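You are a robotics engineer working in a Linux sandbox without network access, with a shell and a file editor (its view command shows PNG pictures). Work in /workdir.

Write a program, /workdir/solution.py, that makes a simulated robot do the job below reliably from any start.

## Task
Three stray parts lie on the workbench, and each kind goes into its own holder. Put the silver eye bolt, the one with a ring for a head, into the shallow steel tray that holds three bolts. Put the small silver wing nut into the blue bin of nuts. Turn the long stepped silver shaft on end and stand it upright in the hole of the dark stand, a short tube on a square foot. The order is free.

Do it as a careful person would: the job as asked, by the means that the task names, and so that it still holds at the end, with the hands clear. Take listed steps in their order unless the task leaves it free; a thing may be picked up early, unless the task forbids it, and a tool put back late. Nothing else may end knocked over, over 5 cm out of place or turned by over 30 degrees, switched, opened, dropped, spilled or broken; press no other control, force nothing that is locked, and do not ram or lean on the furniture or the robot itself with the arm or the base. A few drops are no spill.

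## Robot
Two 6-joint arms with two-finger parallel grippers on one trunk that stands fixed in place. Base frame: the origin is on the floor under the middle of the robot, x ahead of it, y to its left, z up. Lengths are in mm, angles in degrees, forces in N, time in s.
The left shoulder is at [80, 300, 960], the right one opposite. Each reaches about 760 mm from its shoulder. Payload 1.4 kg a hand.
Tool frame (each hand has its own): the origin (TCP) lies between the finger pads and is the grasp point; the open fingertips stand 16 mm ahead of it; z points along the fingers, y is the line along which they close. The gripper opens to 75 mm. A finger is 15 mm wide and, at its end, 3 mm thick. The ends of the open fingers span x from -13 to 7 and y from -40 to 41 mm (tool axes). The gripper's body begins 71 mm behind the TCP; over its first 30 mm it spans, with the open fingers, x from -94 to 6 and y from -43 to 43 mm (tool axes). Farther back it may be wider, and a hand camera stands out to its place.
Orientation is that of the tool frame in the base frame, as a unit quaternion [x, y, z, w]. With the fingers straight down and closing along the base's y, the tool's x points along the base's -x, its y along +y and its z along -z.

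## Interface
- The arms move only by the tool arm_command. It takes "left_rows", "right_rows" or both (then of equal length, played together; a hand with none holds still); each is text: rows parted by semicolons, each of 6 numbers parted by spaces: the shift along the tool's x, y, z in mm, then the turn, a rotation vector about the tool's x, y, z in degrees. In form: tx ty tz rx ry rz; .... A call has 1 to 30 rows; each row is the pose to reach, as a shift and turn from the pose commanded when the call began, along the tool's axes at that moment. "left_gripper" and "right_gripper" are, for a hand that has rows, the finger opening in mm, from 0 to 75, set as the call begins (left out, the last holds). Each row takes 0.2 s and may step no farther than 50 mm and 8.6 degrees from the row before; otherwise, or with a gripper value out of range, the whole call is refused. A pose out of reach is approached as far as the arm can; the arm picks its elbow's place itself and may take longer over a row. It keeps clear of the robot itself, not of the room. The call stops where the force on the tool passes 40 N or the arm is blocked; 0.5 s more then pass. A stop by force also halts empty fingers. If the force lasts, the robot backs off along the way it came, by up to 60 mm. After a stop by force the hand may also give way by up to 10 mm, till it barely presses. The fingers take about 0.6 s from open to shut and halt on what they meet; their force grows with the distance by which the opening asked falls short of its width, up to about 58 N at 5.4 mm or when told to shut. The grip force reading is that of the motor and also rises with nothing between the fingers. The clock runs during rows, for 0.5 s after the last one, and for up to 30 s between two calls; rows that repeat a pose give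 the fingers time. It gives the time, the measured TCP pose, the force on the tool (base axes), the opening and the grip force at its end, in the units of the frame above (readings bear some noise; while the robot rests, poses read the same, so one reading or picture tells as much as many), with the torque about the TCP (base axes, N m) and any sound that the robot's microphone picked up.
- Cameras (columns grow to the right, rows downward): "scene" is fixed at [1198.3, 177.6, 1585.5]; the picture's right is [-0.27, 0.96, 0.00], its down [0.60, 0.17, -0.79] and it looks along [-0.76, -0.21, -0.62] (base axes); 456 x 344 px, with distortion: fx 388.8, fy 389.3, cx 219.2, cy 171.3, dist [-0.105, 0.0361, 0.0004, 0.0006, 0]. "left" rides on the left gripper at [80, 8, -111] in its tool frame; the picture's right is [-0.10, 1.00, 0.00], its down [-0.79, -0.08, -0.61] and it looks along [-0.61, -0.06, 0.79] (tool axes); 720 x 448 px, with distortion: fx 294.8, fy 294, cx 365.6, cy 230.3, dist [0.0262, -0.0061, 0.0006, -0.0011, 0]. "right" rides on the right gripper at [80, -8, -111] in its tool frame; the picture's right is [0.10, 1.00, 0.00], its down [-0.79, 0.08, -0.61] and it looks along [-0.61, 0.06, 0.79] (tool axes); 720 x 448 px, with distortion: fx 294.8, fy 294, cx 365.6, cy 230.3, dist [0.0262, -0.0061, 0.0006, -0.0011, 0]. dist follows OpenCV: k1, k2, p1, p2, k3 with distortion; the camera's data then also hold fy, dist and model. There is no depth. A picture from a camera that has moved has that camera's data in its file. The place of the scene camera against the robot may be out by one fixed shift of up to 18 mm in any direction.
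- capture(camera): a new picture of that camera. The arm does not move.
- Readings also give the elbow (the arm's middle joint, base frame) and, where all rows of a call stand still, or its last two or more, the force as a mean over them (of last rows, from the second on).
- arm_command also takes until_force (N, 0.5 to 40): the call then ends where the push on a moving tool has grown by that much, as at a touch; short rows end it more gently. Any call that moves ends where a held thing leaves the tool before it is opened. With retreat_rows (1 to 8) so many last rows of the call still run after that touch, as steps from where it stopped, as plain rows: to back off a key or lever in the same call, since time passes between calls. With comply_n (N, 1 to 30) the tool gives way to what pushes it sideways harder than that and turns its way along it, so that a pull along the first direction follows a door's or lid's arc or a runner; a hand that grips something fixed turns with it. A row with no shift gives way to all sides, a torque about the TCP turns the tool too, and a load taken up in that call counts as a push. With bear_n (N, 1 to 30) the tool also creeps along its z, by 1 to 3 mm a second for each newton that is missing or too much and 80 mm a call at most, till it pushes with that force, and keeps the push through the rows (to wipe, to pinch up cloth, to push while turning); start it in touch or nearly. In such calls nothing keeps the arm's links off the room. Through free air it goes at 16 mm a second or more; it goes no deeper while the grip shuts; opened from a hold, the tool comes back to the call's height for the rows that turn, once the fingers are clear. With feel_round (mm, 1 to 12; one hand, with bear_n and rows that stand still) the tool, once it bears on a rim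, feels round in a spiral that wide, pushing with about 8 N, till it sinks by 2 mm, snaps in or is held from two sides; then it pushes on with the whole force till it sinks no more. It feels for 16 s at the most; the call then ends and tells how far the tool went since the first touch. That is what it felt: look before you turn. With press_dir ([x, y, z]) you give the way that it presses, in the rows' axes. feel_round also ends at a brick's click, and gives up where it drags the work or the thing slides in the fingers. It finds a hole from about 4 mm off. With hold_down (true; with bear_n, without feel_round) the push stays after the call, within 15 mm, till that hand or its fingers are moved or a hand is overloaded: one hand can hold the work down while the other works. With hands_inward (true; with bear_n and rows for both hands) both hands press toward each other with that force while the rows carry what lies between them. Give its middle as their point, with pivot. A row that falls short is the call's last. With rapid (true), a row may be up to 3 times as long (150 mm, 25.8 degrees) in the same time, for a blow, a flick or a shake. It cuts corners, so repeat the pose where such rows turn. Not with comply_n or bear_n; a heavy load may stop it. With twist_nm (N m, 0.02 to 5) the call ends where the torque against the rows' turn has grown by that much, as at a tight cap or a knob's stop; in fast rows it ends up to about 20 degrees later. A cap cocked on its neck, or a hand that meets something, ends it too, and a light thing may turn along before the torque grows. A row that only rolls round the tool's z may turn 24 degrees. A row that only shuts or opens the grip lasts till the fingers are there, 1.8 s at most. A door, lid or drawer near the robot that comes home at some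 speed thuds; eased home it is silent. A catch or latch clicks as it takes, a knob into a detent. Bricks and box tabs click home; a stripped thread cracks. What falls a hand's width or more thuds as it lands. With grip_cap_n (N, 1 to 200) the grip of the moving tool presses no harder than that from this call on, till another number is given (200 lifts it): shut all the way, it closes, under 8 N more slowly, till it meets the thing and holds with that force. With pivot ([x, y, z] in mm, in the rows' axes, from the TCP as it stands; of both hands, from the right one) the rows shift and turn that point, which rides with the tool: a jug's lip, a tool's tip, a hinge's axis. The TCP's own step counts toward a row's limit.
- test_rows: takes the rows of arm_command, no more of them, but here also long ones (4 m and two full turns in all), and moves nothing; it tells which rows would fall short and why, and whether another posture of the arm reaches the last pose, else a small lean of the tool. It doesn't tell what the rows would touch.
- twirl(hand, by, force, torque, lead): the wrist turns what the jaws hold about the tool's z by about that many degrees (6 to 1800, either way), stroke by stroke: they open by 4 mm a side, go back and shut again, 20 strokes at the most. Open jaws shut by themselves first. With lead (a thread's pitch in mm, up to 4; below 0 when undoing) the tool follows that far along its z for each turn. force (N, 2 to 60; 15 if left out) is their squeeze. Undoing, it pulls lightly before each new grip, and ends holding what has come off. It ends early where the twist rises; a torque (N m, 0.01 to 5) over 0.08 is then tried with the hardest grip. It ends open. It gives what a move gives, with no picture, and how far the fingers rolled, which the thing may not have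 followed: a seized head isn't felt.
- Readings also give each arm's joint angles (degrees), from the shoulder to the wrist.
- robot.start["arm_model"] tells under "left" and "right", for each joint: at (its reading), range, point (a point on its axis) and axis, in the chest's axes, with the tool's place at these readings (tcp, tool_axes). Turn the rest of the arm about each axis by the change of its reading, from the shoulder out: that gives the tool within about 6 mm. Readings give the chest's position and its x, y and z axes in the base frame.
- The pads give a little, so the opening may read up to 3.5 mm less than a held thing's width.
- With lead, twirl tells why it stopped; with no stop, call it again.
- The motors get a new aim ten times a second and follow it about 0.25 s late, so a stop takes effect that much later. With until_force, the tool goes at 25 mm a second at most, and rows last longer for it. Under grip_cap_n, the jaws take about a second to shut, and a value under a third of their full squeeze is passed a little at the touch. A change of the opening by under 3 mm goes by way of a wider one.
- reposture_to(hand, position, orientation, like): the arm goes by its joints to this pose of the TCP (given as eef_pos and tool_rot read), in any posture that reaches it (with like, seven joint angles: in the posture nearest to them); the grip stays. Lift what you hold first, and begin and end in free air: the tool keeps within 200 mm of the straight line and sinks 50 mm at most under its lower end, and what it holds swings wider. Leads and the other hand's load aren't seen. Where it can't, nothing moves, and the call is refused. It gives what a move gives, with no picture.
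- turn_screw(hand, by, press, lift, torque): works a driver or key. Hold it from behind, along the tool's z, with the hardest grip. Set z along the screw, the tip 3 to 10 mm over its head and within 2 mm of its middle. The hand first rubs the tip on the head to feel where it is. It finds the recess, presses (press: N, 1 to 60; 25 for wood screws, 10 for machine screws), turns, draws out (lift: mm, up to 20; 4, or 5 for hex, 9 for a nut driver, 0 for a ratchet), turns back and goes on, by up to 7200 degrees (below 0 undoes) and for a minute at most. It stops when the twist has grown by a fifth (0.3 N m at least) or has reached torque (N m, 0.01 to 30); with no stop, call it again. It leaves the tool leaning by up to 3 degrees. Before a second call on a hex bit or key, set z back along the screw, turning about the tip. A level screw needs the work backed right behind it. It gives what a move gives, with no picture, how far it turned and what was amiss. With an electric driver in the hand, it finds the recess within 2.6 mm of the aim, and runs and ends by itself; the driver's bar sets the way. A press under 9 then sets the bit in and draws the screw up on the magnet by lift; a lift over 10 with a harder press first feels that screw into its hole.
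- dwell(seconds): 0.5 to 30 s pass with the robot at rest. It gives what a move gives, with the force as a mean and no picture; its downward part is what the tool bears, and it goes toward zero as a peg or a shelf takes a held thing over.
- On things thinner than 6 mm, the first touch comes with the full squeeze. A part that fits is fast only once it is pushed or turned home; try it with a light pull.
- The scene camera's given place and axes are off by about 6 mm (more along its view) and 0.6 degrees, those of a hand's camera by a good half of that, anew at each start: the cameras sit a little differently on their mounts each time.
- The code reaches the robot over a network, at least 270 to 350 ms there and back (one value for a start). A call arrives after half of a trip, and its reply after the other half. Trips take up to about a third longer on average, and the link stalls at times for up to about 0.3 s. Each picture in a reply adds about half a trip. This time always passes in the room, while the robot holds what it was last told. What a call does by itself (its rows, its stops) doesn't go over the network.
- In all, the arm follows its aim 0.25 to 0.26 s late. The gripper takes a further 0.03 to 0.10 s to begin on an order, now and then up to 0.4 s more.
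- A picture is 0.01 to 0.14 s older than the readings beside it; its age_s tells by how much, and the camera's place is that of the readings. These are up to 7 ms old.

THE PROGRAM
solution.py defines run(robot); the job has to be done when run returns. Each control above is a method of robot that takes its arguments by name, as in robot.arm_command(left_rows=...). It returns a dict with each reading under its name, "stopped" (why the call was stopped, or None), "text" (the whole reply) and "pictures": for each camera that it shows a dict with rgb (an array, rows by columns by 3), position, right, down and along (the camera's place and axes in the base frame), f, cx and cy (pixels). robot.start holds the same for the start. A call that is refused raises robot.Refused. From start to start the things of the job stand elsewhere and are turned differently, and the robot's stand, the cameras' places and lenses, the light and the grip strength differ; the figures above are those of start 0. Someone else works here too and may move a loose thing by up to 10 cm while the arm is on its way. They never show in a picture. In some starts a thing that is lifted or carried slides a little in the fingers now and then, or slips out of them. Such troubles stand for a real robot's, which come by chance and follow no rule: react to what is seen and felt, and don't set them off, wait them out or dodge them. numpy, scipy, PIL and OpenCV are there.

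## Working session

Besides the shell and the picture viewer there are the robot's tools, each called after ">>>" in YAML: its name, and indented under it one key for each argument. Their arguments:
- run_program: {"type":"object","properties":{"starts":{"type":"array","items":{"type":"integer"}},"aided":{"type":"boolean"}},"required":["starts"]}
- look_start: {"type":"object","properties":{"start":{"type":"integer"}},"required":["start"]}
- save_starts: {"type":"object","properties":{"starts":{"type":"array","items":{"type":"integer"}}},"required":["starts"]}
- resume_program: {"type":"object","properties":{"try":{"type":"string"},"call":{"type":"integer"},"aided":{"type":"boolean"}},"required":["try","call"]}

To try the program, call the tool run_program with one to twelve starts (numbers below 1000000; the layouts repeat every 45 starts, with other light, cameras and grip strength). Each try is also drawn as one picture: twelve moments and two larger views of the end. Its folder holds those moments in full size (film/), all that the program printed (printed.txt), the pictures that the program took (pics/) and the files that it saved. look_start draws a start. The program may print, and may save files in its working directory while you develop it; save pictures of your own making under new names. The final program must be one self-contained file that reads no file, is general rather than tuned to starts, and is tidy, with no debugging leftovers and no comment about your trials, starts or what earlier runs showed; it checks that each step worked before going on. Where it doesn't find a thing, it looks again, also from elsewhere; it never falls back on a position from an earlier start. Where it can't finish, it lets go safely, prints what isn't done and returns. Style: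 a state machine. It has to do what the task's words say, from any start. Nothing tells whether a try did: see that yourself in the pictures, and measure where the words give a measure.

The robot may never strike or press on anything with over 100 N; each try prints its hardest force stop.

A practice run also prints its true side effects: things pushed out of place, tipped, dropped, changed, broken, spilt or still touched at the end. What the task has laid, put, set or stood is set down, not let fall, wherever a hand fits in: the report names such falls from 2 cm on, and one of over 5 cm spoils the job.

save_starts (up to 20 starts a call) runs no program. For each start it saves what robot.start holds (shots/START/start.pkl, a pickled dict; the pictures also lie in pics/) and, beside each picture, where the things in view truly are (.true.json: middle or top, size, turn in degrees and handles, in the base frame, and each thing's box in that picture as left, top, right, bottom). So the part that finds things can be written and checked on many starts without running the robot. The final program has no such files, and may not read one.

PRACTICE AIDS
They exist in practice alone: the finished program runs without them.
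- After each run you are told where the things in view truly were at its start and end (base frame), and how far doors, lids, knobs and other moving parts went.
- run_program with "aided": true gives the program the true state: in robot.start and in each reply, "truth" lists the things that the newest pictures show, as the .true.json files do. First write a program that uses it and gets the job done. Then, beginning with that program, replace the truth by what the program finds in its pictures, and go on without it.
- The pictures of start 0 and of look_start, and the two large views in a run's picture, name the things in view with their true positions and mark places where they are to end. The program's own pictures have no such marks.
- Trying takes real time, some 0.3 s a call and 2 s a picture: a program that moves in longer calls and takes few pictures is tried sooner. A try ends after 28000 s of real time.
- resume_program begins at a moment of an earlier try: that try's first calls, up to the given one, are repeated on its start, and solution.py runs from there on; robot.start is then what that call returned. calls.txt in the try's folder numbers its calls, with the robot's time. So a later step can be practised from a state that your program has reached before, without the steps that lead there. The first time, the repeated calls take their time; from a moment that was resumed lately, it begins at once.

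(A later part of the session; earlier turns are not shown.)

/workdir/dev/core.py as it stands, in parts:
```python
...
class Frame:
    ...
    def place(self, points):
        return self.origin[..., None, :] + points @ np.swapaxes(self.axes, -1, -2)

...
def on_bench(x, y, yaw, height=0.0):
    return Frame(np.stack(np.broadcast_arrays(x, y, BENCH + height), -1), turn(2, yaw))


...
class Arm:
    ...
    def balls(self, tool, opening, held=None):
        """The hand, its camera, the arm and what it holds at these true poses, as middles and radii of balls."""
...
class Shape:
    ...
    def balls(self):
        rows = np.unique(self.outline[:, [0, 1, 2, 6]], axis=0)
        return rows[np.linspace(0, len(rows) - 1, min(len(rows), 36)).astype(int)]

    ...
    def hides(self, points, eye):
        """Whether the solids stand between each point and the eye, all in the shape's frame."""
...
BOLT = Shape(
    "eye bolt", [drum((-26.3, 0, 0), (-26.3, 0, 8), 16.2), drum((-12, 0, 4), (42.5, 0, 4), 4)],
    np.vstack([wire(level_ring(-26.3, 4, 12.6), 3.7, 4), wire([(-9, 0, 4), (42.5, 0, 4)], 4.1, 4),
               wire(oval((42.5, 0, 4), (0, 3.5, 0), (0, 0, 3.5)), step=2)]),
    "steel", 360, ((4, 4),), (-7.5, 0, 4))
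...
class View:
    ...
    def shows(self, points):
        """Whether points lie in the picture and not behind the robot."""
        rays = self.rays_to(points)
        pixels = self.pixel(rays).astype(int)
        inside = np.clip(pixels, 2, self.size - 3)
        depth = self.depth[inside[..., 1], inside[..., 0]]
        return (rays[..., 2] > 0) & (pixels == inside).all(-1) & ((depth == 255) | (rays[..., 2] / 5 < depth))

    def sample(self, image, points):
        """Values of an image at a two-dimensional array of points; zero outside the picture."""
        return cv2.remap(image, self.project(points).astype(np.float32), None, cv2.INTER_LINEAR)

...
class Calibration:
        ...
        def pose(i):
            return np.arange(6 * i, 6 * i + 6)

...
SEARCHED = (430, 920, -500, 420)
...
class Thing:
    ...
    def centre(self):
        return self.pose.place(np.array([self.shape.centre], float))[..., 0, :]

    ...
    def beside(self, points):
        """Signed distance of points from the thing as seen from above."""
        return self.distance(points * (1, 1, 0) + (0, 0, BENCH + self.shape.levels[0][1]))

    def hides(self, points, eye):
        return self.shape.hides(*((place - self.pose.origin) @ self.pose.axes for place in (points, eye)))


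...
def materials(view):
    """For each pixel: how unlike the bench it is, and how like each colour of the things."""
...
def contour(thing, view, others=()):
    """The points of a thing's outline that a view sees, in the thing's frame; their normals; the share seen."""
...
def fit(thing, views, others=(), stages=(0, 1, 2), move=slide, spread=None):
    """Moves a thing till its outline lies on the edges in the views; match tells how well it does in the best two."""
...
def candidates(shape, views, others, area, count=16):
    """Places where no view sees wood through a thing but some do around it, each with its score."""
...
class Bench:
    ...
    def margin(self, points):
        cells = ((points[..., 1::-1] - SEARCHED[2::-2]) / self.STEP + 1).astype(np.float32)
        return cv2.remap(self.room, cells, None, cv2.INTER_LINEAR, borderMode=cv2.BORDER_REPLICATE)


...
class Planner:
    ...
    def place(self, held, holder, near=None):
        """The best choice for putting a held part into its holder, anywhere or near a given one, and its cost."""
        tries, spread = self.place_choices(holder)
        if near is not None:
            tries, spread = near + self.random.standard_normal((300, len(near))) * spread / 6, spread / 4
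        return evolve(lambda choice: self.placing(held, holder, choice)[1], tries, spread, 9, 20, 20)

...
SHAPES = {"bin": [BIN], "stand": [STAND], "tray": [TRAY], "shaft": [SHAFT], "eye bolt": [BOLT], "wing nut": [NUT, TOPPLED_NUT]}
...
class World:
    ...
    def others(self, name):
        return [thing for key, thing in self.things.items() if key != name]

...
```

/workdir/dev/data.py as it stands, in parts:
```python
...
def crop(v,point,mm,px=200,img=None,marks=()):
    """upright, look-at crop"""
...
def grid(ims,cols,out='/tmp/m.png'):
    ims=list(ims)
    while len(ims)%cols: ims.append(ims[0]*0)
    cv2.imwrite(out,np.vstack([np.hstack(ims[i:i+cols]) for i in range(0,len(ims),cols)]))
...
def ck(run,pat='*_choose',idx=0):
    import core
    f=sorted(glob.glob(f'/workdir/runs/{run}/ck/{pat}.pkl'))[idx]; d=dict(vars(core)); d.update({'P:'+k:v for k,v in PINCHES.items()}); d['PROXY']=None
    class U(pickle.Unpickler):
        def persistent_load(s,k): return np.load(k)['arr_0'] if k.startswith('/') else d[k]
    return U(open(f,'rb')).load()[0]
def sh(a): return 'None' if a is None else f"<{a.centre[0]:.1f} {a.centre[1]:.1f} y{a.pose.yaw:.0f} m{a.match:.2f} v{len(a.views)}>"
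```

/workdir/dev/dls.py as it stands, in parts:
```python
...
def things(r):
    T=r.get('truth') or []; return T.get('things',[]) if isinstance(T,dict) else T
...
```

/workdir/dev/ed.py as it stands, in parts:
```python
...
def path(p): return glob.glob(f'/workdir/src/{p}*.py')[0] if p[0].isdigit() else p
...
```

>>> run_program:
  starts: [26,8,9,10,12,14,15,16]
  aided: true

```text
start 26: the program ran to its end; ended at 581 s after 226 calls; force stops 0; side effects: none; picture: runs/019_start26/film.png
truly, at the start (base frame, mm): eye bolt middle [570.0, 60.0, 864.0], turned 0.0 degrees; bolt tray middle [670.0, 200.0, 874.0], turned 0.0 degrees; wing nut middle [566.0, -5.0, 870.0], turned 176.0 degrees; parts bin middle [735.0, -139.0, 922.0], turned -174.0 degrees; layshaft middle [579.0, 180.0, 876.0], turned -94.0 degrees; shaft stand middle [701.0, 70.0, 884.0], turned -129.0 degrees; flange bolt middle [661.0, 200.0, 872.0], turned 0.0 degrees; flange bolt middle [671.0, 227.0, 872.0], turned 0.0 degrees; flange bolt middle [651.0, 173.0, 872.0], turned 0.0 degrees; nut middle [698.0, -152.0, 868.0], turned 10.0 degrees; nut middle [695.0, -109.0, 868.0], turned -59.0 degrees; nut middle [693.0, -84.0, 868.0], turned -128.0 degrees; nut middle [730.0, -143.0, 868.0], turned -13.0 degrees; nut middle [728.0, -116.0, 868.0], turned -82.0 degrees; nut middle [724.0, -69.0, 868.0], turned -151.0 degrees; nut middle [783.0, -176.0, 868.0], turned 33.0 degrees
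truly, at the end (base frame, mm): eye bolt middle [722.0, 196.0, 868.0], turned 66.0 degrees; bolt tray middle [671.0, 200.0, 874.0], turned 0.0 degrees; parts bin middle [703.0, -144.0, 922.0], turned -156.0 degrees; layshaft middle [701.0, 70.0, 963.0], turned -20.0 degrees; shaft stand middle [700.0, 70.0, 884.0], turned -129.0 degrees; flange bolt middle [672.0, 233.0, 871.0], turned -4.0 degrees; flange bolt middle [662.0, 206.0, 871.0], turned -4.0 degrees; flange bolt middle [652.0, 178.0, 871.0], turned -4.0 degrees; nut middle [672.0, -168.0, 868.0], turned 28.0 degrees; nut middle [656.0, -128.0, 868.0], turned -41.0 degrees; nut middle [646.0, -104.0, 868.0], turned -110.0 degrees; nut middle [700.0, -149.0, 868.0], turned 5.0 degrees; nut middle [689.0, -123.0, 868.0], turned -64.0 degrees; nut middle [670.0, -80.0, 868.0], turned -133.0 degrees
truly, parts that move: right workbench drawer slides from 0 (shut) to 565 (open) mm: 0 at the start, 0 to 0 on the way, 0 at the end; ball bearing inner race turns from 0 (shut) to 360 (open) degrees: -0 at the start, -0 to -0 on the way, -0 at the end
All three parts are in their holders.

start 8: the program ran to its end; ended at 829 s after 282 calls; force stops 0; side effects: none; picture: runs/019_start8/film.png
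truly, at the start (base frame, mm): eye bolt middle [520.0, 10.0, 864.0], turned 0.0 degrees; bolt tray middle [620.0, 150.0, 874.0], turned 0.0 degrees; wing nut middle [545.0, -46.0, 870.0], turned 176.0 degrees; parts bin middle [647.0, -254.0, 922.0], turned -23.0 degrees; layshaft middle [529.0, 130.0, 876.0], turned -94.0 degrees; shaft stand middle [722.0, 11.0, 884.0], turned -97.0 degrees; nut middle [587.0, -293.0, 868.0], turned -23.0 degrees; nut middle [624.0, -321.0, 868.0], turned 0.0 degrees; flange bolt middle [621.0, 177.0, 872.0], turned 0.0 degrees; flange bolt middle [611.0, 150.0, 872.0], turned 0.0 degrees; nut middle [657.0, -323.0, 868.0], turned 23.0 degrees; flange bolt middle [601.0, 123.0, 872.0], turned 0.0 degrees; right workbench drawer middle [737.0, -199.0, 735.0], slid to 0.0 (shut 0.0, open 565.0); synchro ring middle [785.0, 230.0, 864.0], turned -90.0 degrees; idler gear middle [790.0, 130.0, 874.0], turned -90.0 degrees
truly, at the end (base frame, mm): eye bolt middle [672.0, 153.0, 868.0], turned 61.0 degrees; bolt tray middle [622.0, 155.0, 874.0], turned -3.0 degrees; parts bin middle [647.0, -254.0, 922.0], turned -23.0 degrees; layshaft middle [723.0, 11.0, 963.0], turned -24.0 degrees; shaft stand middle [721.0, 11.0, 884.0], turned -97.0 degrees; nut middle [587.0, -293.0, 868.0], turned -23.0 degrees; nut middle [624.0, -321.0, 868.0], turned 0.0 degrees; nut middle [657.0, -322.0, 868.0], turned 23.0 degrees; flange bolt middle [624.0, 177.0, 871.0], turned 1.0 degrees; flange bolt middle [613.0, 150.0, 871.0], turned 2.0 degrees; flange bolt middle [601.0, 123.0, 871.0], turned 2.0 degrees
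truly, parts that move: right workbench drawer slides from 0 (shut) to 565 (open) mm: 0 at the start, 0 to 0 on the way, 0 at the end; ball bearing inner race turns from 0 (shut) to 360 (open) degrees: -0 at the start, -0 to -0 on the way, -0 at the end
Not done: the eye bolt is not in the tray: no hand can get at it

start 9: the program ran to its end; ended at 704 s after 295 calls; force stops 0; side effects: none; picture: runs/019_start9/film.png
truly, at the start (base frame, mm): eye bolt middle [629.0, 10.0, 864.0], turned -84.0 degrees; bolt tray middle [670.0, 150.0, 874.0], turned 0.0 degrees; wing nut middle [555.0, -58.0, 870.0], turned -59.0 degrees; parts bin middle [648.0, -285.0, 922.0], turned -161.0 degrees; layshaft middle [579.0, 130.0, 876.0], turned -94.0 degrees; shaft stand middle [725.0, -23.0, 884.0], turned -58.0 degrees; nut middle [595.0, -240.0, 868.0], turned -115.0 degrees; nut middle [602.0, -265.0, 868.0], turned -46.0 degrees; nut middle [614.0, -306.0, 868.0], turned 23.0 degrees; nut middle [621.0, -219.0, 868.0], turned -138.0 degrees; nut middle [636.0, -264.0, 868.0], turned -69.0 degrees; nut middle [644.0, -290.0, 868.0], turned 0.0 degrees; nut middle [667.0, -216.0, 868.0], turned -161.0 degrees; nut middle [676.0, -239.0, 868.0], turned -92.0 degrees; nut middle [692.0, -282.0, 868.0], turned -23.0 degrees; flange bolt middle [671.0, 177.0, 872.0], turned 0.0 degrees
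truly, at the end (base frame, mm): eye bolt middle [716.0, 153.0, 868.0], turned 63.0 degrees; bolt tray middle [670.0, 150.0, 874.0], turned 0.0 degrees; wing nut middle [652.0, -257.0, 874.0], turned -74.0 degrees; parts bin middle [648.0, -285.0, 922.0], turned -161.0 degrees; layshaft middle [725.0, -23.0, 963.0], turned 13.0 degrees; shaft stand middle [725.0, -23.0, 884.0], turned -58.0 degrees; nut middle [602.0, -265.0, 868.0], turned -46.0 degrees; nut middle [595.0, -240.0, 868.0], turned -115.0 degrees; nut middle [614.0, -306.0, 868.0], turned 23.0 degrees; nut middle [630.0, -271.0, 868.0], turned -50.0 degrees; nut middle [621.0, -219.0, 868.0], turned -138.0 degrees; nut middle [644.0, -290.0, 868.0], turned 0.0 degrees; nut middle [667.0, -216.0, 868.0], turned -161.0 degrees; nut middle [676.0, -239.0, 868.0], turned -92.0 degrees; nut middle [692.0, -282.0, 868.0], turned -23.0 degrees; flange bolt middle [671.0, 177.0, 872.0], turned 0.0 degrees
truly, parts that move: ball bearing inner race turns from 0 (shut) to 360 (open) degrees: -0 at the start, -0 to -0 on the way, -0 at the end
All three parts are in their holders.

start 10: the program ran to its end; ended at 564 s after 201 calls; force stops 0; side effects: none; picture: runs/019_start10/film.png
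truly, at the start (base frame, mm): eye bolt middle [520.0, 60.0, 864.0], turned 0.0 degrees; bolt tray middle [620.0, 200.0, 874.0], turned 0.0 degrees; wing nut middle [572.0, -2.0, 870.0], turned -3.0 degrees; parts bin middle [627.0, -162.0, 922.0], turned 91.0 degrees; layshaft middle [529.0, 180.0, 876.0], turned -94.0 degrees; shaft stand middle [703.0, 65.0, 884.0], turned 97.0 degrees; flange bolt middle [621.0, 227.0, 872.0], turned 0.0 degrees; flange bolt middle [611.0, 200.0, 872.0], turned 0.0 degrees; flange bolt middle [601.0, 173.0, 872.0], turned 0.0 degrees; nut middle [623.0, -157.0, 868.0], turned -108.0 degrees; nut middle [617.0, -124.0, 868.0], turned -85.0 degrees; nut middle [651.0, -157.0, 868.0], turned -177.0 degrees; nut middle [660.0, -124.0, 868.0], turned -154.0 degrees; nut middle [698.0, -156.0, 868.0], turned 114.0 degrees; nut middle [686.0, -125.0, 868.0], turned 137.0 degrees; synchro ring middle [785.0, 280.0, 864.0], turned -90.0 degrees
truly, at the end (base frame, mm): eye bolt middle [661.0, 198.0, 868.0], turned 62.0 degrees; bolt tray middle [620.0, 200.0, 874.0], turned 0.0 degrees; wing nut middle [717.0, -192.0, 875.0], turned -43.0 degrees; parts bin middle [627.0, -162.0, 922.0], turned 91.0 degrees; layshaft middle [702.0, 64.0, 963.0], turned -20.0 degrees; shaft stand middle [700.0, 65.0, 884.0], turned 97.0 degrees; flange bolt middle [621.0, 227.0, 872.0], turned 0.0 degrees; flange bolt middle [611.0, 200.0, 872.0], turned 0.0 degrees; flange bolt middle [601.0, 173.0, 872.0], turned 0.0 degrees; nut middle [623.0, -157.0, 868.0], turned -108.0 degrees; nut middle [617.0, -124.0, 868.0], turned -85.0 degrees; nut middle [651.0, -157.0, 868.0], turned -177.0 degrees; nut middle [660.0, -124.0, 868.0], turned -154.0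 degrees; nut middle [698.0, -156.0, 868.0], turned 114.0 degrees; nut middle [686.0, -125.0, 868.0], turned 137.0 degrees
truly, parts that move: right workbench drawer slides from 0 (shut) to 565 (open) mm: 0 at the start, 0 to 0 on the way, 0 at the end; ball bearing inner race turns from 0 (shut) to 360 (open) degrees: -0 at the start, -0 to -0 on the way, -0 at the end
All three parts are in their holders.

start 12: the program ran to its end; ended at 517 s after 184 calls; force stops 0; side effects: none; picture: runs/019_start12/film.png
truly, at the start (base frame, mm): eye bolt middle [519.0, 87.0, 864.0], turned 178.0 degrees; bolt tray middle [620.0, 250.0, 874.0], turned 0.0 degrees; wing nut middle [508.0, 46.0, 870.0], turned 12.0 degrees; parts bin middle [600.0, -124.0, 922.0], turned -99.0 degrees; layshaft middle [529.0, 230.0, 876.0], turned -94.0 degrees; shaft stand middle [744.0, 100.0, 884.0], turned 26.0 degrees; nut middle [536.0, -150.0, 868.0], turned -53.0 degrees; flange bolt middle [601.0, 223.0, 872.0], turned 0.0 degrees; flange bolt middle [611.0, 250.0, 872.0], turned 0.0 degrees; flange bolt middle [621.0, 277.0, 872.0], turned 0.0 degrees; nut middle [561.0, -155.0, 868.0], turned 16.0 degrees; nut middle [529.0, -117.0, 868.0], turned -76.0 degrees; nut middle [603.0, -164.0, 868.0], turned 85.0 degrees; nut middle [576.0, -125.0, 868.0], turned -7.0 degrees; nut middle [603.0, -129.0, 868.0], turned 62.0 degrees; nut middle [548.0, -75.0, 868.0], turned -99.0 degrees
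truly, at the end (base frame, mm): eye bolt middle [656.0, 250.0, 868.0], turned -118.0 degrees; bolt tray middle [620.0, 250.0, 874.0], turned 0.0 degrees; parts bin middle [600.0, -124.0, 922.0], turned -99.0 degrees; layshaft middle [744.0, 99.0, 963.0], turned -16.0 degrees; shaft stand middle [743.0, 100.0, 884.0], turned 26.0 degrees; flange bolt middle [611.0, 250.0, 872.0], turned 0.0 degrees; flange bolt middle [601.0, 223.0, 872.0], turned 0.0 degrees; flange bolt middle [621.0, 277.0, 872.0], turned 0.0 degrees; nut middle [536.0, -150.0, 868.0], turned -53.0 degrees; nut middle [561.0, -155.0, 868.0], turned 16.0 degrees; nut middle [529.0, -117.0, 868.0], turned -76.0 degrees; nut middle [603.0, -164.0, 868.0], turned 85.0 degrees; nut middle [576.0, -125.0, 868.0], turned -7.0 degrees; nut middle [603.0, -129.0, 868.0], turned 62.0 degrees; nut middle [548.0, -75.0, 868.0], turned -99.0 degrees; nut middle [573.0, -78.0, 868.0], turned -30.0 degrees
truly, parts that move: ball bearing inner race turns from 0 (shut) to 360 (open) degrees: -0 at the start, -0 to -0 on the way, -0 at the end
All three parts are in their holders.

start 14: the program ran to its end; ended at 506 s after 191 calls; force stops 0; side effects: none; picture: runs/019_start14/film.png
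truly, at the start (base frame, mm): eye bolt middle [558.0, 41.0, 864.0], turned 169.0 degrees; bolt tray middle [620.0, 200.0, 874.0], turned 0.0 degrees; wing nut middle [590.0, -19.0, 870.0], turned -98.0 degrees; parts bin middle [649.0, -219.0, 922.0], turned -37.0 degrees; layshaft middle [529.0, 180.0, 876.0], turned -94.0 degrees; shaft stand middle [769.0, 29.0, 884.0], turned -58.0 degrees; nut middle [581.0, -242.0, 868.0], turned -37.0 degrees; nut middle [610.0, -278.0, 868.0], turned -14.0 degrees; nut middle [595.0, -221.0, 868.0], turned 32.0 degrees; flange bolt middle [621.0, 227.0, 872.0], turned 0.0 degrees; flange bolt middle [611.0, 200.0, 872.0], turned 0.0 degrees; flange bolt middle [601.0, 173.0, 872.0], turned 0.0 degrees; nut middle [638.0, -241.0, 868.0], turned 55.0 degrees; nut middle [622.0, -184.0, 868.0], turned 101.0 degrees; nut middle [655.0, -219.0, 868.0], turned 124.0 degrees; synchro ring middle [785.0, 280.0, 864.0], turned -90.0 degrees
truly, at the end (base frame, mm): eye bolt middle [665.0, 199.0, 868.0], turned -117.0 degrees; bolt tray middle [621.0, 200.0, 874.0], turned 0.0 degrees; parts bin middle [649.0, -219.0, 922.0], turned -37.0 degrees; layshaft middle [771.0, 28.0, 963.0], turned -3.0 degrees; shaft stand middle [770.0, 28.0, 884.0], turned -58.0 degrees; nut middle [581.0, -242.0, 868.0], turned -37.0 degrees; nut middle [610.0, -278.0, 868.0], turned -14.0 degrees; nut middle [595.0, -221.0, 868.0], turned 32.0 degrees; flange bolt middle [622.0, 227.0, 872.0], turned 0.0 degrees; flange bolt middle [612.0, 195.0, 871.0], turned 5.0 degrees; flange bolt middle [602.0, 173.0, 872.0], turned 0.0 degrees; nut middle [642.0, -288.0, 868.0], turned 9.0 degrees; nut middle [638.0, -241.0, 868.0], turned 55.0 degrees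; nut middle [622.0, -184.0, 868.0], turned 101.0 degrees; nut middle [658.0, -268.0, 868.0], turned 78.0 degrees; nut middle [655.0, -219.0, 868.0], turned 124.0 degrees
truly, parts that move: right workbench drawer slides from 0 (shut) to 565 (open) mm: 0 at the start, 0 to 0 on the way, 0 at the end; dowel pin slides from 0 (shut) to 10 (open) mm: 0 at the start, 0 to 0 on the way, 0 at the end; ball bearing inner race turns from 0 (shut) to 360 (open) degrees: -0 at the start, -0 to -0 on the way, -0 at the end
All three parts are in their holders.

start 15: the program ran to its end; ended at 792 s after 268 calls; force stops 0; side effects: none; picture: runs/019_start15/film.png
truly, at the start (base frame, mm): eye bolt middle [595.0, -93.0, 864.0], turned -90.0 degrees; bolt tray middle [620.0, 150.0, 874.0], turned 0.0 degrees; wing nut middle [578.0, 46.0, 870.0], turned 41.0 degrees; parts bin middle [580.0, -300.0, 922.0], turned 119.0 degrees; layshaft middle [529.0, 130.0, 876.0], turned -94.0 degrees; shaft stand middle [708.0, 1.0, 884.0], turned -159.0 degrees; flange bolt middle [621.0, 177.0, 872.0], turned 0.0 degrees; nut middle [553.0, -271.0, 868.0], turned -57.0 degrees; flange bolt middle [611.0, 150.0, 872.0], turned 0.0 degrees; flange bolt middle [601.0, 123.0, 872.0], turned 0.0 degrees; nut middle [574.0, -297.0, 868.0], turned -80.0 degrees; nut middle [591.0, -251.0, 868.0], turned -126.0 degrees; nut middle [599.0, -284.0, 868.0], turned -149.0 degrees; nut middle [614.0, -240.0, 868.0], turned 165.0 degrees; nut middle [630.0, -320.0, 868.0], turned -172.0 degrees; nut middle [640.0, -262.0, 868.0], turned 142.0 degrees
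truly, at the end (base frame, mm): eye bolt middle [671.0, 145.0, 868.0], turned 64.0 degrees; bolt tray middle [621.0, 150.0, 874.0], turned 0.0 degrees; parts bin middle [580.0, -299.0, 922.0], turned 119.0 degrees; layshaft middle [734.0, -91.0, 963.0], turned -32.0 degrees; shaft stand middle [734.0, -91.0, 884.0], turned -167.0 degrees; nut middle [553.0, -270.0, 868.0], turned -57.0 degrees; nut middle [574.0, -297.0, 868.0], turned -80.0 degrees; nut middle [598.0, -284.0, 868.0], turned -149.0 degrees; nut middle [591.0, -251.0, 868.0], turned -126.0 degrees; nut middle [630.0, -319.0, 868.0], turned -172.0 degrees; nut middle [614.0, -239.0, 868.0], turned 165.0 degrees; nut middle [640.0, -261.0, 868.0], turned 142.0 degrees; nut middle [651.0, -306.0, 868.0], turned 119.0 degrees; flange bolt middle [622.0, 177.0, 872.0], turned 0.0 degrees; flange bolt middle [611.0, 155.0, 871.0], turned -4.0 degrees; flange bolt middle [601.0, 128.0, 871.0], turned -4.0 degrees
truly, parts that move: right workbench drawer slides from 0 (shut) to 565 (open) mm: 0 at the start, 0 to 0 on the way, 0 at the end; ball bearing inner race turns from 0 (shut) to 360 (open) degrees: -0 at the start, -0 to -0 on the way, -0 at the end
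A move was stopped: stopped in row 18 (left hand): the held thing left the tool; the commanded pose is now the measured one
All three parts are in their holders.

start 16: the program ran to its end; ended at 588 s after 213 calls; force stops 0; side effects: none; picture: runs/019_start16/film.png
truly, at the start (base frame, mm): eye bolt middle [589.0, -45.0, 864.0], turned -105.0 degrees; bolt tray middle [670.0, 200.0, 874.0], turned 0.0 degrees; wing nut middle [647.0, 19.0, 870.0], turned -5.0 degrees; parts bin middle [647.0, -255.0, 922.0], turned 75.0 degrees; layshaft middle [579.0, 180.0, 876.0], turned -94.0 degrees; shaft stand middle [750.0, 75.0, 884.0], turned -69.0 degrees; nut middle [596.0, -286.0, 868.0], turned -78.0 degrees; nut middle [625.0, -293.0, 868.0], turned -147.0 degrees; nut middle [645.0, -249.0, 868.0], turned -124.0 degrees; nut middle [648.0, -215.0, 868.0], turned -101.0 degrees; nut middle [669.0, -304.0, 868.0], turned 144.0 degrees; flange bolt middle [661.0, 200.0, 872.0], turned 0.0 degrees; flange bolt middle [671.0, 227.0, 872.0], turned 0.0 degrees; flange bolt middle [651.0, 173.0, 872.0], turned 0.0 degrees; nut middle [671.0, -257.0, 868.0], turned 167.0 degrees; nut middle [689.0, -228.0, 868.0], turned -170.0 degrees
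truly, at the end (base frame, mm): eye bolt middle [716.0, 201.0, 868.0], turned 64.0 degrees; bolt tray middle [670.0, 200.0, 874.0], turned 0.0 degrees; wing nut middle [741.0, -248.0, 874.0], turned 10.0 degrees; parts bin middle [647.0, -255.0, 922.0], turned 75.0 degrees; layshaft middle [748.0, 75.0, 963.0], turned -13.0 degrees; shaft stand middle [748.0, 75.0, 884.0], turned -69.0 degrees; nut middle [596.0, -286.0, 868.0], turned -78.0 degrees; nut middle [625.0, -293.0, 868.0], turned -147.0 degrees; nut middle [645.0, -249.0, 868.0], turned -124.0 degrees; nut middle [669.0, -304.0, 868.0], turned 144.0 degrees; nut middle [648.0, -215.0, 868.0], turned -101.0 degrees; flange bolt middle [671.0, 227.0, 872.0], turned 0.0 degrees; nut middle [671.0, -257.0, 868.0], turned 167.0 degrees; flange bolt middle [661.0, 200.0, 872.0], turned 0.0 degrees; flange bolt middle [651.0, 173.0, 872.0], turned 0.0 degrees; nut middle [689.0, -228.0, 868.0], turned -170.0 degrees
truly, parts that move: ball bearing inner race turns from 0 (shut) to 360 (open) degrees: -0 at the start, -0 to -0 on the way, -0 at the end
All three parts are in their holders.
```

```bash
cd /workdir; for n in 8 9 15; do echo == $n; W=140 dev/st 019_start$n | grep -vE "unmoved|^> route|^> (foot|width)" | cut -c1-140; done
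```

```text
== 8
> search bin <646.8 -254.7 860 y-23 m0.55 v8>
> search stand <722.4 11.5 860 y-7 m0.48 v9>
> search tray <621.5 150.2 860 y0 m0.44 v8>
> search shaft <530.4 127.4 876 y-90 m0.33 v6>
> search eye bolt <513.1 10.1 864 y-0 m0.41 v5>
> search wing nut <545.6 -46.0 867 y170 m0.34 v5>
> STATE plan eye bolt
> direct left [7.6 215.6 -24.5 0. 0. 37.7 -6.7 -110.6 -10.9 28.7 -11. ] 8.18
> shift left [2.1 5.7 28.7 7.2 0. 26.4 -12.1 -21.3] 6.03
> STATE carry eye bolt
> drop 14.78
> STATE check_box eye bolt
> lies in [665.9 142.5 870. ] <625.2 163.0 866 y-9 m0.22 v1> <652.5 152.5 866 y-120 m0.16 v1>
> lies in [665.9 142.5 870. ]
> lies in [665.9 142.5 870. ] <642.0 120.6 866 y-178 m0.23 v3> <596.1 177.4 866 y-2 m0.21 v3> <652.8 176.8 866 y-178 m0.17 v3> <624.4 163.1 
> search eye bolt None
> search eye bolt None
> search eye bolt <683.1 -134.8 864 y-24 m0.31 v4>
> STATE plan eye bolt
> direct left None inf
> shift left None inf
> STATE plan wing nut
> direct right [0. 189.6 22. 0. 0. 25.3 63. 44.7 50.4 -0.7 -1.6] 0.34
> STATE carry wing nut
> drop 0.02
> STATE check_box wing nut
> lies in [692.3 -203.4 870. ] <694.2 -203.3 871 y38 m0.35 v1> <702.5 -163.7 871 y-22 m0.20 v1> <637.9 -357.6 871 y-28 m0.17 v1> <701.0 -204
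> STATE plan shaft
> direct left None inf
> shift left [58.3 1.1 28.3 1.1 0. -17.9 -75.5 -1.9] 2.35
> STATE drag shaft
> STATE let_lie shaft
> lies <511.5 47.7 876 y-92 m0.36 v3>
> STATE plan shaft
> direct left [2.6 179.8 -6.5 0. -0.4 156.4 -11.2 -8.5] 0.00
> STATE raise_shaft shaft
> stand [156.5 -5.3 -9.2] 0.00
> STATE sight shaft
> hanging 0.25 [-1.6 1.3 -8.8 0.4 0.9 -0. ]
> stand [156.5 -10.2 -5.4] 0.00
> over [0.6 -0. 1.6 0.1 0. 0.2] 0.27 [-0.4 -1.4 -0.3 1.1 -0.4 -0. ]
> STATE insert shaft
> enter [0.9 -0.5 36.4]
> tremble [4.6 -1.2 36.4]
> over [0.1 0. 1.3 -0.1 -0.2 -0.1] 0.27 [-0.9 -1. 1.9 -0.1 0. -0. ]
> over [0.5 -0.3 -1.6 0.1 -0.4 -0.2] 0.27 [-0.3 -0.5 0.1 -0.3 -0. 0. ]
> over [-0.2 -0.4 -6.2 0.4 0.8 -0.2] 0.28 [0.4 -0. -1.5 0.1 0.1 -0. ]
> over [-0.1 0.8 -0.3 0.2 0.6 -0. ] 0.27 [0.7 2.6 1.4 0.5 -0.3 -0. ]
> STATE insert shaft
> enter [-0.7 2.9 34. ]
> tremble [-1.6 3.3 18.5]
> down [1.5 1.6 8.6]
> down [2.1 2.1 -0. ]
> STATE stand shaft
> borne [-0.2 1.7 -5.2]
> STATE check_stand shaft
> standing 0.30 [1. 1.6 0.1 1.3 0.2 -0. ]
> STATE plan eye bolt
> direct left None inf
> shift left None inf
> STATE finish None
== 9
> search bin <645.1 -284.0 860 y-161 m0.53 v7>
> search stand <724.5 -23.3 860 y32 m0.49 v9>
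> search tray <669.1 149.2 860 y-0 m0.41 v8>
> search shaft <580.3 127.0 876 y-90 m0.30 v8>
> search eye bolt <628.4 17.7 864 y-84 m0.42 v7>
> search wing nut <555.3 -57.2 867 y116 m0.33 v5>
> STATE plan eye bolt
> direct left [11.9 32. 46.9 0. 0. 38. -7.2 58.8 53.4 -36.1 13.2] 7.32
> STATE carry eye bolt
> drop 10.00
> STATE check_box eye bolt
> lies in [708. 143.1 870. ] <713.6 146.8 866 y64 m0.33 v1> <684.2 126.3 866 y-176 m0.27 v1> <633.0 143.6 866 y-1 m0.20 v1> <647.5 179.5 866
> STATE plan wing nut
> direct right [0. 207.2 38.1 0. 0. -9.3 -27.3 -61.2 47.5 9.2 -3.2] 1.62
> STATE carry wing nut
> drop 0.72
> STATE check_box wing nut
> lies in [648.5 -254.1 870. ] <650.0 -256.4 871 y-81 m0.33 v1> <595.4 -240.1 871 y-56 m0.25 v1> <604.2 -363.0 871 y-64 m0.17 v1> <601.0 -34
> STATE plan shaft
> direct left None inf
> shift left [67.3 0.4 34.3 9.4 0. -26.2 -20.2 2.2] 5.22
> STATE drag shaft
> STATE let_lie shaft
> lies <560.9 109.7 876 y-96 m0.17 v3>
> search shaft <568.7 110.2 876 y-89 m0.36 v6>
> STATE plan shaft
> direct left None inf
> shift left [57.9 0.8 32.9 7.3 0. -14.9 -3.2 1.2] 4.35
> STATE drag shaft
> STATE let_lie shaft
> lies <559.8 107.9 876 y-88 m0.29 v3>
> STATE plan shaft
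> direct left [1.6 180.8 -6.2 -11. 7.4 163.8 -1.8 -4.3] 3.54
> STATE raise_shaft shaft
> stand [164. -5. -5.7] 0.00
> STATE sight shaft
> hanging 0.23 [-3.3 4.4 -6. -2.2 0.9 0. ]
> stand [163.5 -7.5 -4.1] 0.00
> over [0.1 -0.3 1.5 0.1 0. 0. ] 0.25 [-0.6 -2.1 1.7 1.5 -0.5 -0. ]
> STATE insert shaft
> enter [0.7 -1.6 39.2]
> tremble [2.8 -5.3 40. ]
> over [-0.3 0.3 2. -0.2 -0.3 0.2] 0.24 [-0.4 0. -2. -0.8 0.4 0. ]
> over [0.2 -0.3 0.2 -0.2 -0.2 -0. ] 0.24 [1. 2. 0.2 0.6 -0.3 -0. ]
> over [0.5 -0. 0.1 0.2 0.1 -0. ] 0.28 [-1.5 -4.5 0.4 2. -0.1 -0. ]
> over [-0.1 -0. 1.2 0.1 0. 0.1] 0.27 [-0.6 -1.5 0.1 -0.7 -0.1 0. ]
> STATE insert shaft
> enter [-2.5 0.2 38.3]
> tremble [-2.3 4.9 39.3]
> over [0.1 0.2 -1.5 0.3 0.7 -0.1] 0.27 [0.9 1.8 0. 0.6 -0. -0. ]
> over [-0.2 -0.3 -0.2 -0.2 0.7 0.1] 0.28 [0.4 0.4 1.1 0.1 -0.1 -0. ]
> over [-0.4 -0.3 0.8 -0. 0.5 0.1] 0.28 [-0.7 -0.5 -1.1 -0.3 0. 0. ]
> STATE insert shaft
> enter [-2.1 0.8 27.4]
> down [-0.5 -1.2 2.6]
> down [0.2 -0.8 -1.1]
> STATE stand shaft
> borne [-1.4 -0.8 -6.2]
> STATE check_stand shaft
> standing 0.25 [-0.4 0.9 -0.5 1. 0.4 -0. ]
> STATE finish None
== 15
> search bin <578.9 -297.4 860 y118 m0.48 v7>
> search stand <706.7 1.2 860 y21 m0.49 v9>
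> search tray <618.4 149.9 860 y0 m0.42 v8>
> search shaft <529.6 127.3 876 y-90 m0.34 v5>
> search eye bolt <594.4 -85.0 864 y-90 m0.46 v8>
> search wing nut <577.0 46.5 867 y-138 m0.34 v4>
> STATE plan eye bolt
> direct left [9.1 41.3 47.7 0. 0. 38.3 -7.6 74.8 22.2 -27.9 -12.9] 8.73
> shift right [5.2 142.5 36.4 0. 0. -86.4 79.1 2.4] 4.80
> STATE set_aside eye bolt
> STATE let_lie eye bolt
> lies <509.5 -4.8 864 y-88 m0.42 v3>
> STATE plan eye bolt
> direct left [13.3 13.8 25.5 0. 0. 38.4 -6.6 59.7 33.8 -23.4 -15.9] 1.62
> STATE carry eye bolt
#58 l n 27 cpu 2.2 pos [602.6, 94.1, 951.8] w 0.0 43.4 stopped in row 18 (left hand): the held thing left the tool; the commanded pose is no
> STATE recover eye bolt
> STATE look_for eye bolt
> search eye bolt <607.3 65.8 864 y-24 m0.38 v2>
> STATE plan eye bolt
> direct left [11.7 17.8 35.5 0. 0. 38.3 -6.7 75.4 12.9 -32.1 -13.7] 3.79
> STATE carry eye bolt
> drop 9.95
> STATE check_box eye bolt
> lies in [665.4 140.9 870. ] <632.4 159.8 866 y-87 m0.26 v1> <652.2 179.9 866 y179 m0.26 v1> <667.0 139.3 866 y66 m0.25 v1> <637.1 122.7 86
> STATE plan wing nut
> search stand <733.6 -90.3 860 y13 m0.46 v3>
> direct right [0. 151.1 43.3 0. 0. -43.3 69.6 49.2 -5.6 -17.2 2. ] 3.88
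> search wing nut <588.9 31.6 867 y135 m0.26 v4>
> STATE plan wing nut
> direct right [0. 220.9 49.1 0. 0. -40.5 82.8 42.2 -4.3 -15. -16. ] 5.09
> STATE carry wing nut
> drop 5.69
> STATE check_box wing nut
> lies in [519. -352.8 870. ] <516.6 -334.0 871 y176 m0.24 v1> <504.1 -322.3 871 y-63 m0.23 v1> <501.1 -349.8 871 y-77 m0.22 v1> <554.2 -248
> STATE plan shaft
> direct left None inf
> shift left [64.8 -0. 14.4 4.1 0. -24.9 -1.9 1.1] 3.72
> STATE drag shaft
> STATE let_lie shaft
> lies <507.5 127.6 876 y-90 m0.31 v2>
> STATE plan shaft
> direct left [-4.2 179.9 0.4 -9.7 6.8 159.2 13.4 2.9] 6.57
> STATE raise_shaft shaft
> stand [159.2 13.8 2.9] 3.46
> STATE sight shaft
> hanging 0.19 [5.2 5.2 -4.6 -4. 0.3 0. ]
> stand [156.1 6.2 3.5] 2.88
> over [0.3 0.7 -6. 0.1 0.7 0. ] 0.24 [-3.4 -5. -2. 2.6 -1.1 -0. ]
> over [0. -0.4 -1.4 0.2 0.5 0.1] 0.25 [-1.7 -3.3 2.3 0.9 -0.6 0. ]
> over [-0.1 -0.4 -3.7 0.3 0.1 -0.1] 0.26 [0.8 0.4 -0.6 0. 0.1 0. ]
> STATE insert shaft
> enter [-1.9 1.7 27.7]
> down [1.7 -0.3 18.5]
> down [1.8 -0.1 10.5]
> down [1.2 -0.1 2.1]
> STATE stand shaft
> STATE check_stand shaft
> standing 0.26 [0.9 -0.5 -0.8 0.4 -0. -0. ]
> STATE finish None
```

```bash
cd /workdir && ls runs/019_start8/ck | head -12 | tr '\n' ' '; W=200 dev/lg 019_start8 | sed -n '/STATE lay/,/STATE plan/p' | grep -v route | head -50; dev/py - <<'E'
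from data import *
j=ck('019_start8','*_plan',1)
w=j.world; print(len(w.views),[ (v.arm.side if v.arm else 's') for v in w.views])
box=w.things['tray']; V=[v for v in w.views if v.arm][10:13]
ims=[]
for v in V:
    t=fit(Thing(BOLT,on_bench(672,153,61,2)),[v],[box],(1,2)); b=fit(box,[v],(),(1,2)); print(sh(t),sh(b))
    ims.append(crop(v,box.centre+(20,0,5),190,400,marks=[(t.pose.place(contour(t,v,[box])[0]),(0,0,255)),(box.pose.place(contour(box,v)[0]),(0,255,0))]))
V=w.things['eye bolt'].views; t=w.things['eye bolt']
for v in V[:3]: ims.append(crop(v,t.centre,190,400,marks=[(t.pose.place(contour(t,v,w.others('eye bolt'))[0]),(0,0,255))]))
grid(ims,3)
E
```

```text
022_choose.pkl 022_plan.pkl 023_approach.pkl 025_grasp.pkl 033_lift.pkl 034_carry.pkl 037_lay.pkl 047_check_box.pkl 085_plan.pkl 086_choose.pkl 086_plan.pkl 087_approach.pkl > STATE lay eye bolt
> place [37.5 -6.6 -112.2 -12.3 26.1 -10.7] 1.24
#38 l n 2 cpu 1.6 pos [646.6, 156.9, 941.3] w 6.2 60.0
#39 l n 5 pos [651.7, 156.6, 913.3] w 6.2 60.3 |bolt 657 153 898 y61 t32
#40 l n 3 pos [656.2, 159.0, 900.7] w 6.2 60.4 |bolt 662 155 886 y61 t32
#41 l n 2 pos [657.4, 158.7, 898.0] w 6.2 60.2 |bolt 663 155 882 y61 t32
> near [-0.1 -0.5 0.5 -0.2 -0. 0.1]
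#42 l n 5 pos [663.6, 156.9, 893.1] w 6.2 59.8 |bolt 669 153 878 y61 t33
> touch 2 8.21 [-3.4 1.6 -10.2 0.4 1.3 -0.2]
#43 l n 3 pos [663.6, 156.9, 892.7] w 6.2 60.7
> touch 7 7.82 [-3.5 1.6 -14.8 0.5 1.4 -0. ]
#44 l n 3 pos [666.7, 157.1, 890.9] w 6.2 59.6 |bolt 673 153 877 y62 t33 |tray 624 151 874 y0 t0
> touch 12 6.01 [-6.6 1.4 -18. 0.3 2.4 -0.3]
> drop 14.78
#45 l n 5 {'g': 10.2} pos [665.9, 157.4, 883.2] w 10.4 0.2 |bolt 674 152 868 y64 t0
#46 l n 5 {'g': 16.0} pos [667.2, 156.9, 883.5] w 16.0 0.0
#47 l n 10 pos [653.8, 158.9, 928.3] w 16.1 0.0
> STATE check_box eye bolt
> peek left [656.5 123.1 942.8] 0.08
#48 l n 5 {'g': 75.0} cpu 1.3 pos [657.5, 126.6, 941.4] w 75.2 0.0
#49 capture left
> lies in [665.9 142.5 870. ] <625.2 163.0 866 y-9 m0.22 v1> <652.5 152.5 866 y-120 m0.16 v1>
> peek left [666.6 136. 955.1] 2.49
#50 l n 30 {'g': 75.0} cpu 6.4 pos [651.4, 125.9, 952.1] w 75.2 0.1
#51 l n 5 {'g': 75.0} pos [667.3, 133.9, 958.1] w 75.2 0.1
#52 capture left
> lies in [665.9 142.5 870. ]
> peek left [677.8 161.2 969.8] 4.83
#53 l n 30 {'g': 75.0} cpu 3.7 pos [666.1, 166.7, 959.1] w 75.2 0.1
#54 l n 6 {'g': 75.0} pos [678.7, 161.2, 969.4] w 75.2 0.1
#55 capture left
> lies in [665.9 142.5 870. ] <642.0 120.6 866 y-178 m0.23 v3> <596.1 177.4 866 y-2 m0.21 v3> <652.8 176.8 866 y-178 m0.17 v3> <624.4 163.1 866 y-10 m0.17 v3>
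#56 capture scene cpu 2.9
> peek right [679. 20.8 976.4] 8.89
#57 l n 22 {'g': 75.0} cpu 1.9 pos [385.8, 329.0, 1080.4] w 75.2 0.2
#58 r n 29 {'g': 75.0} pos [681.0, 25.2, 992.9] w 75.2 0.1
#59 capture right
> peek left [521.1 177.4 960.7] 9.32
#60 r n 29 {'g': 75.0} cpu 11.2 pos [382.3, -330.8, 1080.6] w 75.2 0.0
#61 l n 16 {'g': 75.0} pos [522.2, 180.7, 965.6] w 75.2 0.0
#62 capture left
> search eye bolt None
> peek right [674.8 30.8 979.3] 14.37
#63 l n 16 {'g': 75.0} cpu 12.9 pos [383.9, 329.7, 1075.7] w 75.2 0.0
#64 r n 28 {'g': 75.0} cpu 1.0 pos [674.4, 37.5, 992.2] w 75.2 0.0
#65 capture right
> search eye bolt None
#66 r n 28 {'g': 75.0} cpu 14.7 pos [382.5, -330.9, 1080.6] w 75.2 0.1
#67 l n 5 {'g': 75.0} pos [438.5, 301.6, 1079.8] w 75.2 0.1
#68 capture left
29 ['left', 'left', 'left', 'left', 'right', 'right', 'right', 'right', 's', 's', 'left', 'left', 's', 'left', 'left', 'left', 's', 'right', 'left', 'right', 'left', 'left', 'left', 'left', 'right', 'right', 'right', 'right', 's']
<671.1 145.3 y63 m0.40 v1> <624.6 150.6 y0 m0.38 v1>
<670.7 144.7 y64 m0.33 v1> <623.0 151.3 y0 m0.40 v1>
<669.0 140.4 y64 m0.41 v1> <624.2 152.6 y-1 m0.37 v1>
```

View /tmp/m.png

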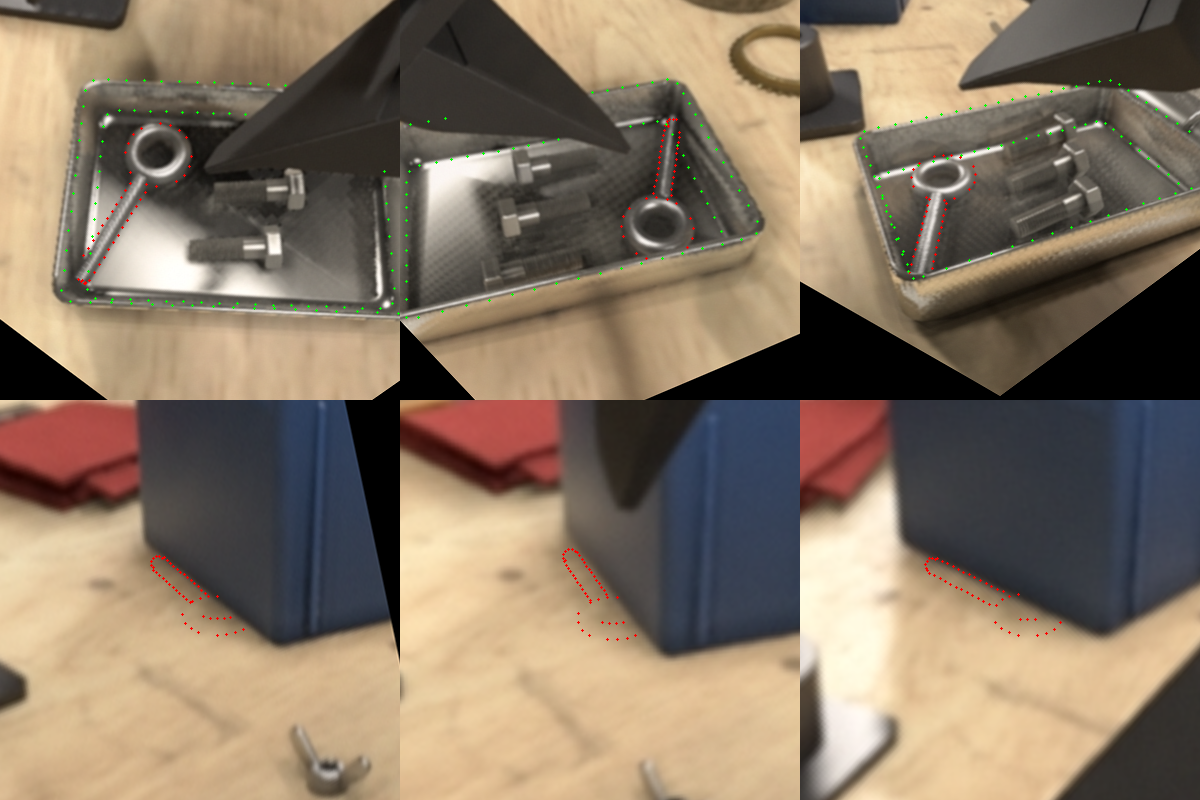

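```bash
cd /workdir && ls /tmp/cache_* 2>/dev/null | wc -l; dev/py - <<'E'
from data import *
def bare(thing,others):
    middles=thing.pose.place(np.array([f.origin for f,h,r in thing.shape.solids]))
    pts=thing.balls[0]
    out=[]
    for v in thing.views:
        shown=v.shows(pts)
        for o in others: shown&=~o.hides(pts,v.camera.origin)
        s=v.sample(materials(v)['strange'],pts[None].astype(np.float32))[0][shown]
        if len(s): out.append(np.mean(s)/255)
    return np.array(out)
np.set_printoptions(precision=2)
j=ck('019_start8','*_plan',1); w=j.world
print('false',bare(w.things['eye bolt'],w.others('eye bolt')))
for r in sorted(glob.glob('/workdir/runs/01[89]_*')):
    r=os.path.basename(r)
    try: j=ck(r,'*_choose',0)
    except Exception as e: print(r,e); continue
    w=j.world
    print(r,*[f"{n[:5]} {bare(w.things[n],w.others(n)).mean():.2f} {bare(w.things[n],w.others(n)).min():.2f}" for n in('eye bolt','wing nut','shaft')])
E
```

```text
8
false [0.75 0.65 0.8  0.86]
018_start11 eye b 0.90 0.81 wing  0.81 0.75 shaft 0.79 0.70
018_start17 eye b 0.88 0.76 wing  0.72 0.51 shaft 0.77 0.70
018_start19 eye b 0.88 0.46 wing  0.69 0.47 shaft 0.75 0.69
018_start26 eye b 0.84 0.54 wing  0.72 0.68 shaft 0.86 0.84
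018_start3 eye b 0.85 0.77 wing  0.67 0.60 shaft 0.81 0.64
018_start32 eye b 0.90 0.81 wing  0.72 0.65 shaft 0.79 0.64
019_start10 eye b 0.89 0.79 wing  0.66 0.55 shaft 0.80 0.72
019_start12 eye b 0.95 0.87 wing  0.76 0.71 shaft 0.74 0.62
019_start14 eye b 0.88 0.69 wing  0.73 0.54 shaft 0.78 0.70
019_start15 eye b 0.83 0.51 wing  0.81 0.73 shaft 0.84 0.77
019_start16 eye b 0.90 0.81 wing  0.66 0.59 shaft 0.79 0.58
019_start26 eye b 0.91 0.82 wing  0.72 0.66 shaft 0.85 0.75
019_start8 eye b 0.93 0.86 wing  0.72 0.65 shaft 0.85 0.80
019_start9 eye b 0.83 0.63 wing  0.76 0.66 shaft 0.83 0.69
```

```bash
cd /workdir && cat > dev/falsefind.py <<'E'
from data import *
def depth(t,others):
    m,r=t.balls
    return min((o.beside(m)-r).min() for o in others)
for r in sys.argv[1:]:
    j=ck(r,'*_choose',0); w=j.world; views=w.views[:9]
    for n in('eye bolt','wing nut'):
        others=list(w.things.values()); t=w.things[n]
        found=[(fit(th,views,(),(0,1)),s) for shape in SHAPES[n] for th,s in candidates(shape,views,others,SEARCHED)]
        found=[(fit(th,views,others,(1,2)),s) for th,s in sorted(found,key=lambda p:-p[0].match-.3*p[1])[:6] if w.bench.margin(th.centre[None,None])>0]
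        found.sort(key=lambda p:-p[0].match)
        own=[s for th,s in candidates(t.shape,views,w.others(n),np.repeat(t.centre[:2],2)+(-70,70,-70,70),2)]
        print(r,n[:4],f'true m{t.match:.2f} s{own[0]:.2f} d{depth(t,w.others(n)):.0f} |',*[f'm{th.match:.2f} s{s:.2f} d{depth(th,others):.0f};' for th,s in found[:3]],flush=True)
E
(dev/py dev/falsefind.py 019_start8 019_start9 019_start10 019_start12 018_start3 018_start11 > /tmp/a.txt &  dev/py dev/falsefind.py 019_start14 019_start15 019_start16 019_start26 018_start17 018_start19 > /tmp/b.txt; wait); cat /tmp/a.txt /tmp/b.txt
```

```text
019_start8 eye  true m0.41 s0.81 d19 | m0.32 s0.46 d-5; m0.30 s0.41 d-6; m0.27 s0.42 d-6;
019_start8 wing true m0.34 s0.80 d45 | m0.33 s0.64 d-8; m0.23 s0.63 d-8; m0.18 s0.58 d-9;
019_start9 eye  true m0.42 s0.74 d18 | m0.25 s0.36 d-6; m0.18 s0.39 d-6; m0.09 s0.38 d-6;
019_start9 wing true m0.33 s0.79 d71 | m0.31 s0.66 d-8; m0.24 s0.66 d-8; m0.21 s0.67 d-7;
019_start10 eye  true m0.42 s0.77 d18 | m0.23 s0.38 d-6; m0.23 s0.38 d-6; m0.22 s0.41 d-6;
019_start10 wing true m0.34 s0.75 d51 | m0.29 s0.50 d-8; m0.15 s0.39 d-9; m0.14 s0.53 d-1;
019_start12 eye  true m0.43 s0.81 d25 | m0.19 s0.38 d-6; m0.18 s0.42 d-6; m0.18 s0.41 d-6;
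019_start12 wing true m0.33 s0.73 d25 | m0.19 s0.41 d-1; m0.13 s0.39 d-1; m0.10 s0.49 d-9;
018_start3 eye  true m0.40 s0.80 d28 | m0.24 s0.41 d-5; m0.24 s0.36 d-5; m0.23 s0.40 d-5;
018_start3 wing true m0.33 s0.80 d40 | m0.32 s0.69 d-9; m0.17 s0.45 d0; m0.14 s0.56 d-8;
018_start11 eye  true m0.40 s0.78 d18 | m0.21 s0.38 d216; m0.20 s0.41 d-5; m0.20 s0.38 d-5;
018_start11 wing true m0.32 s0.65 d12 | m0.21 s0.48 d-3; m0.17 s0.42 d-1; m0.16 s0.40 d0;
019_start14 eye  true m0.44 s0.78 d22 | m0.29 s0.40 d-5; m0.27 s0.40 d203; m0.18 s0.38 d-5;
019_start14 wing true m0.34 s0.73 d21 | m0.17 s0.45 d0; m0.14 s0.44 d-3; m0.14 s0.41 d-0;
019_start15 eye  true m0.46 s0.80 d60 | m0.21 s0.43 d207; m0.21 s0.41 d206; m0.20 s0.37 d-5;
019_start15 wing true m0.34 s0.76 d21 | m0.36 s0.71 d-8; m0.19 s0.45 d1; m0.15 s0.64 d2;
019_start16 eye  true m0.44 s0.87 d35 | m0.26 s0.39 d-5; m0.26 s0.39 d-5; m0.23 s0.38 d-6;
019_start16 wing true m0.33 s0.78 d35 | m0.24 s0.46 d-9; m0.20 s0.57 d-2; m0.20 s0.60 d-2;
019_start26 eye  true m0.41 s0.78 d18 | m0.21 s0.39 d-5; m0.16 s0.39 d-6; m0.07 s0.36 d-6;
019_start26 wing true m0.31 s0.79 d45 | m0.25 s0.44 d-0; m0.16 s0.49 d-4; m0.13 s0.48 d2;
018_start17 eye  true m0.44 s0.77 d51 | m0.24 s0.32 d-5; m0.23 s0.33 d50; m0.14 s0.34 d-5;
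018_start17 wing true m0.30 s0.77 d51 | m0.23 s0.35 d86; m0.21 s0.35 d-1; m0.17 s0.55 d-2;
018_start19 eye  true m0.43 s0.65 d28 | m0.12 s0.40 d-6; m0.10 s0.39 d-6; m0.10 s0.38 d-6;
018_start19 wing true m0.35 s0.80 d56 | m0.23 s0.38 d-2; m0.23 s0.36 d-2; m0.16 s0.45 d-4;
```

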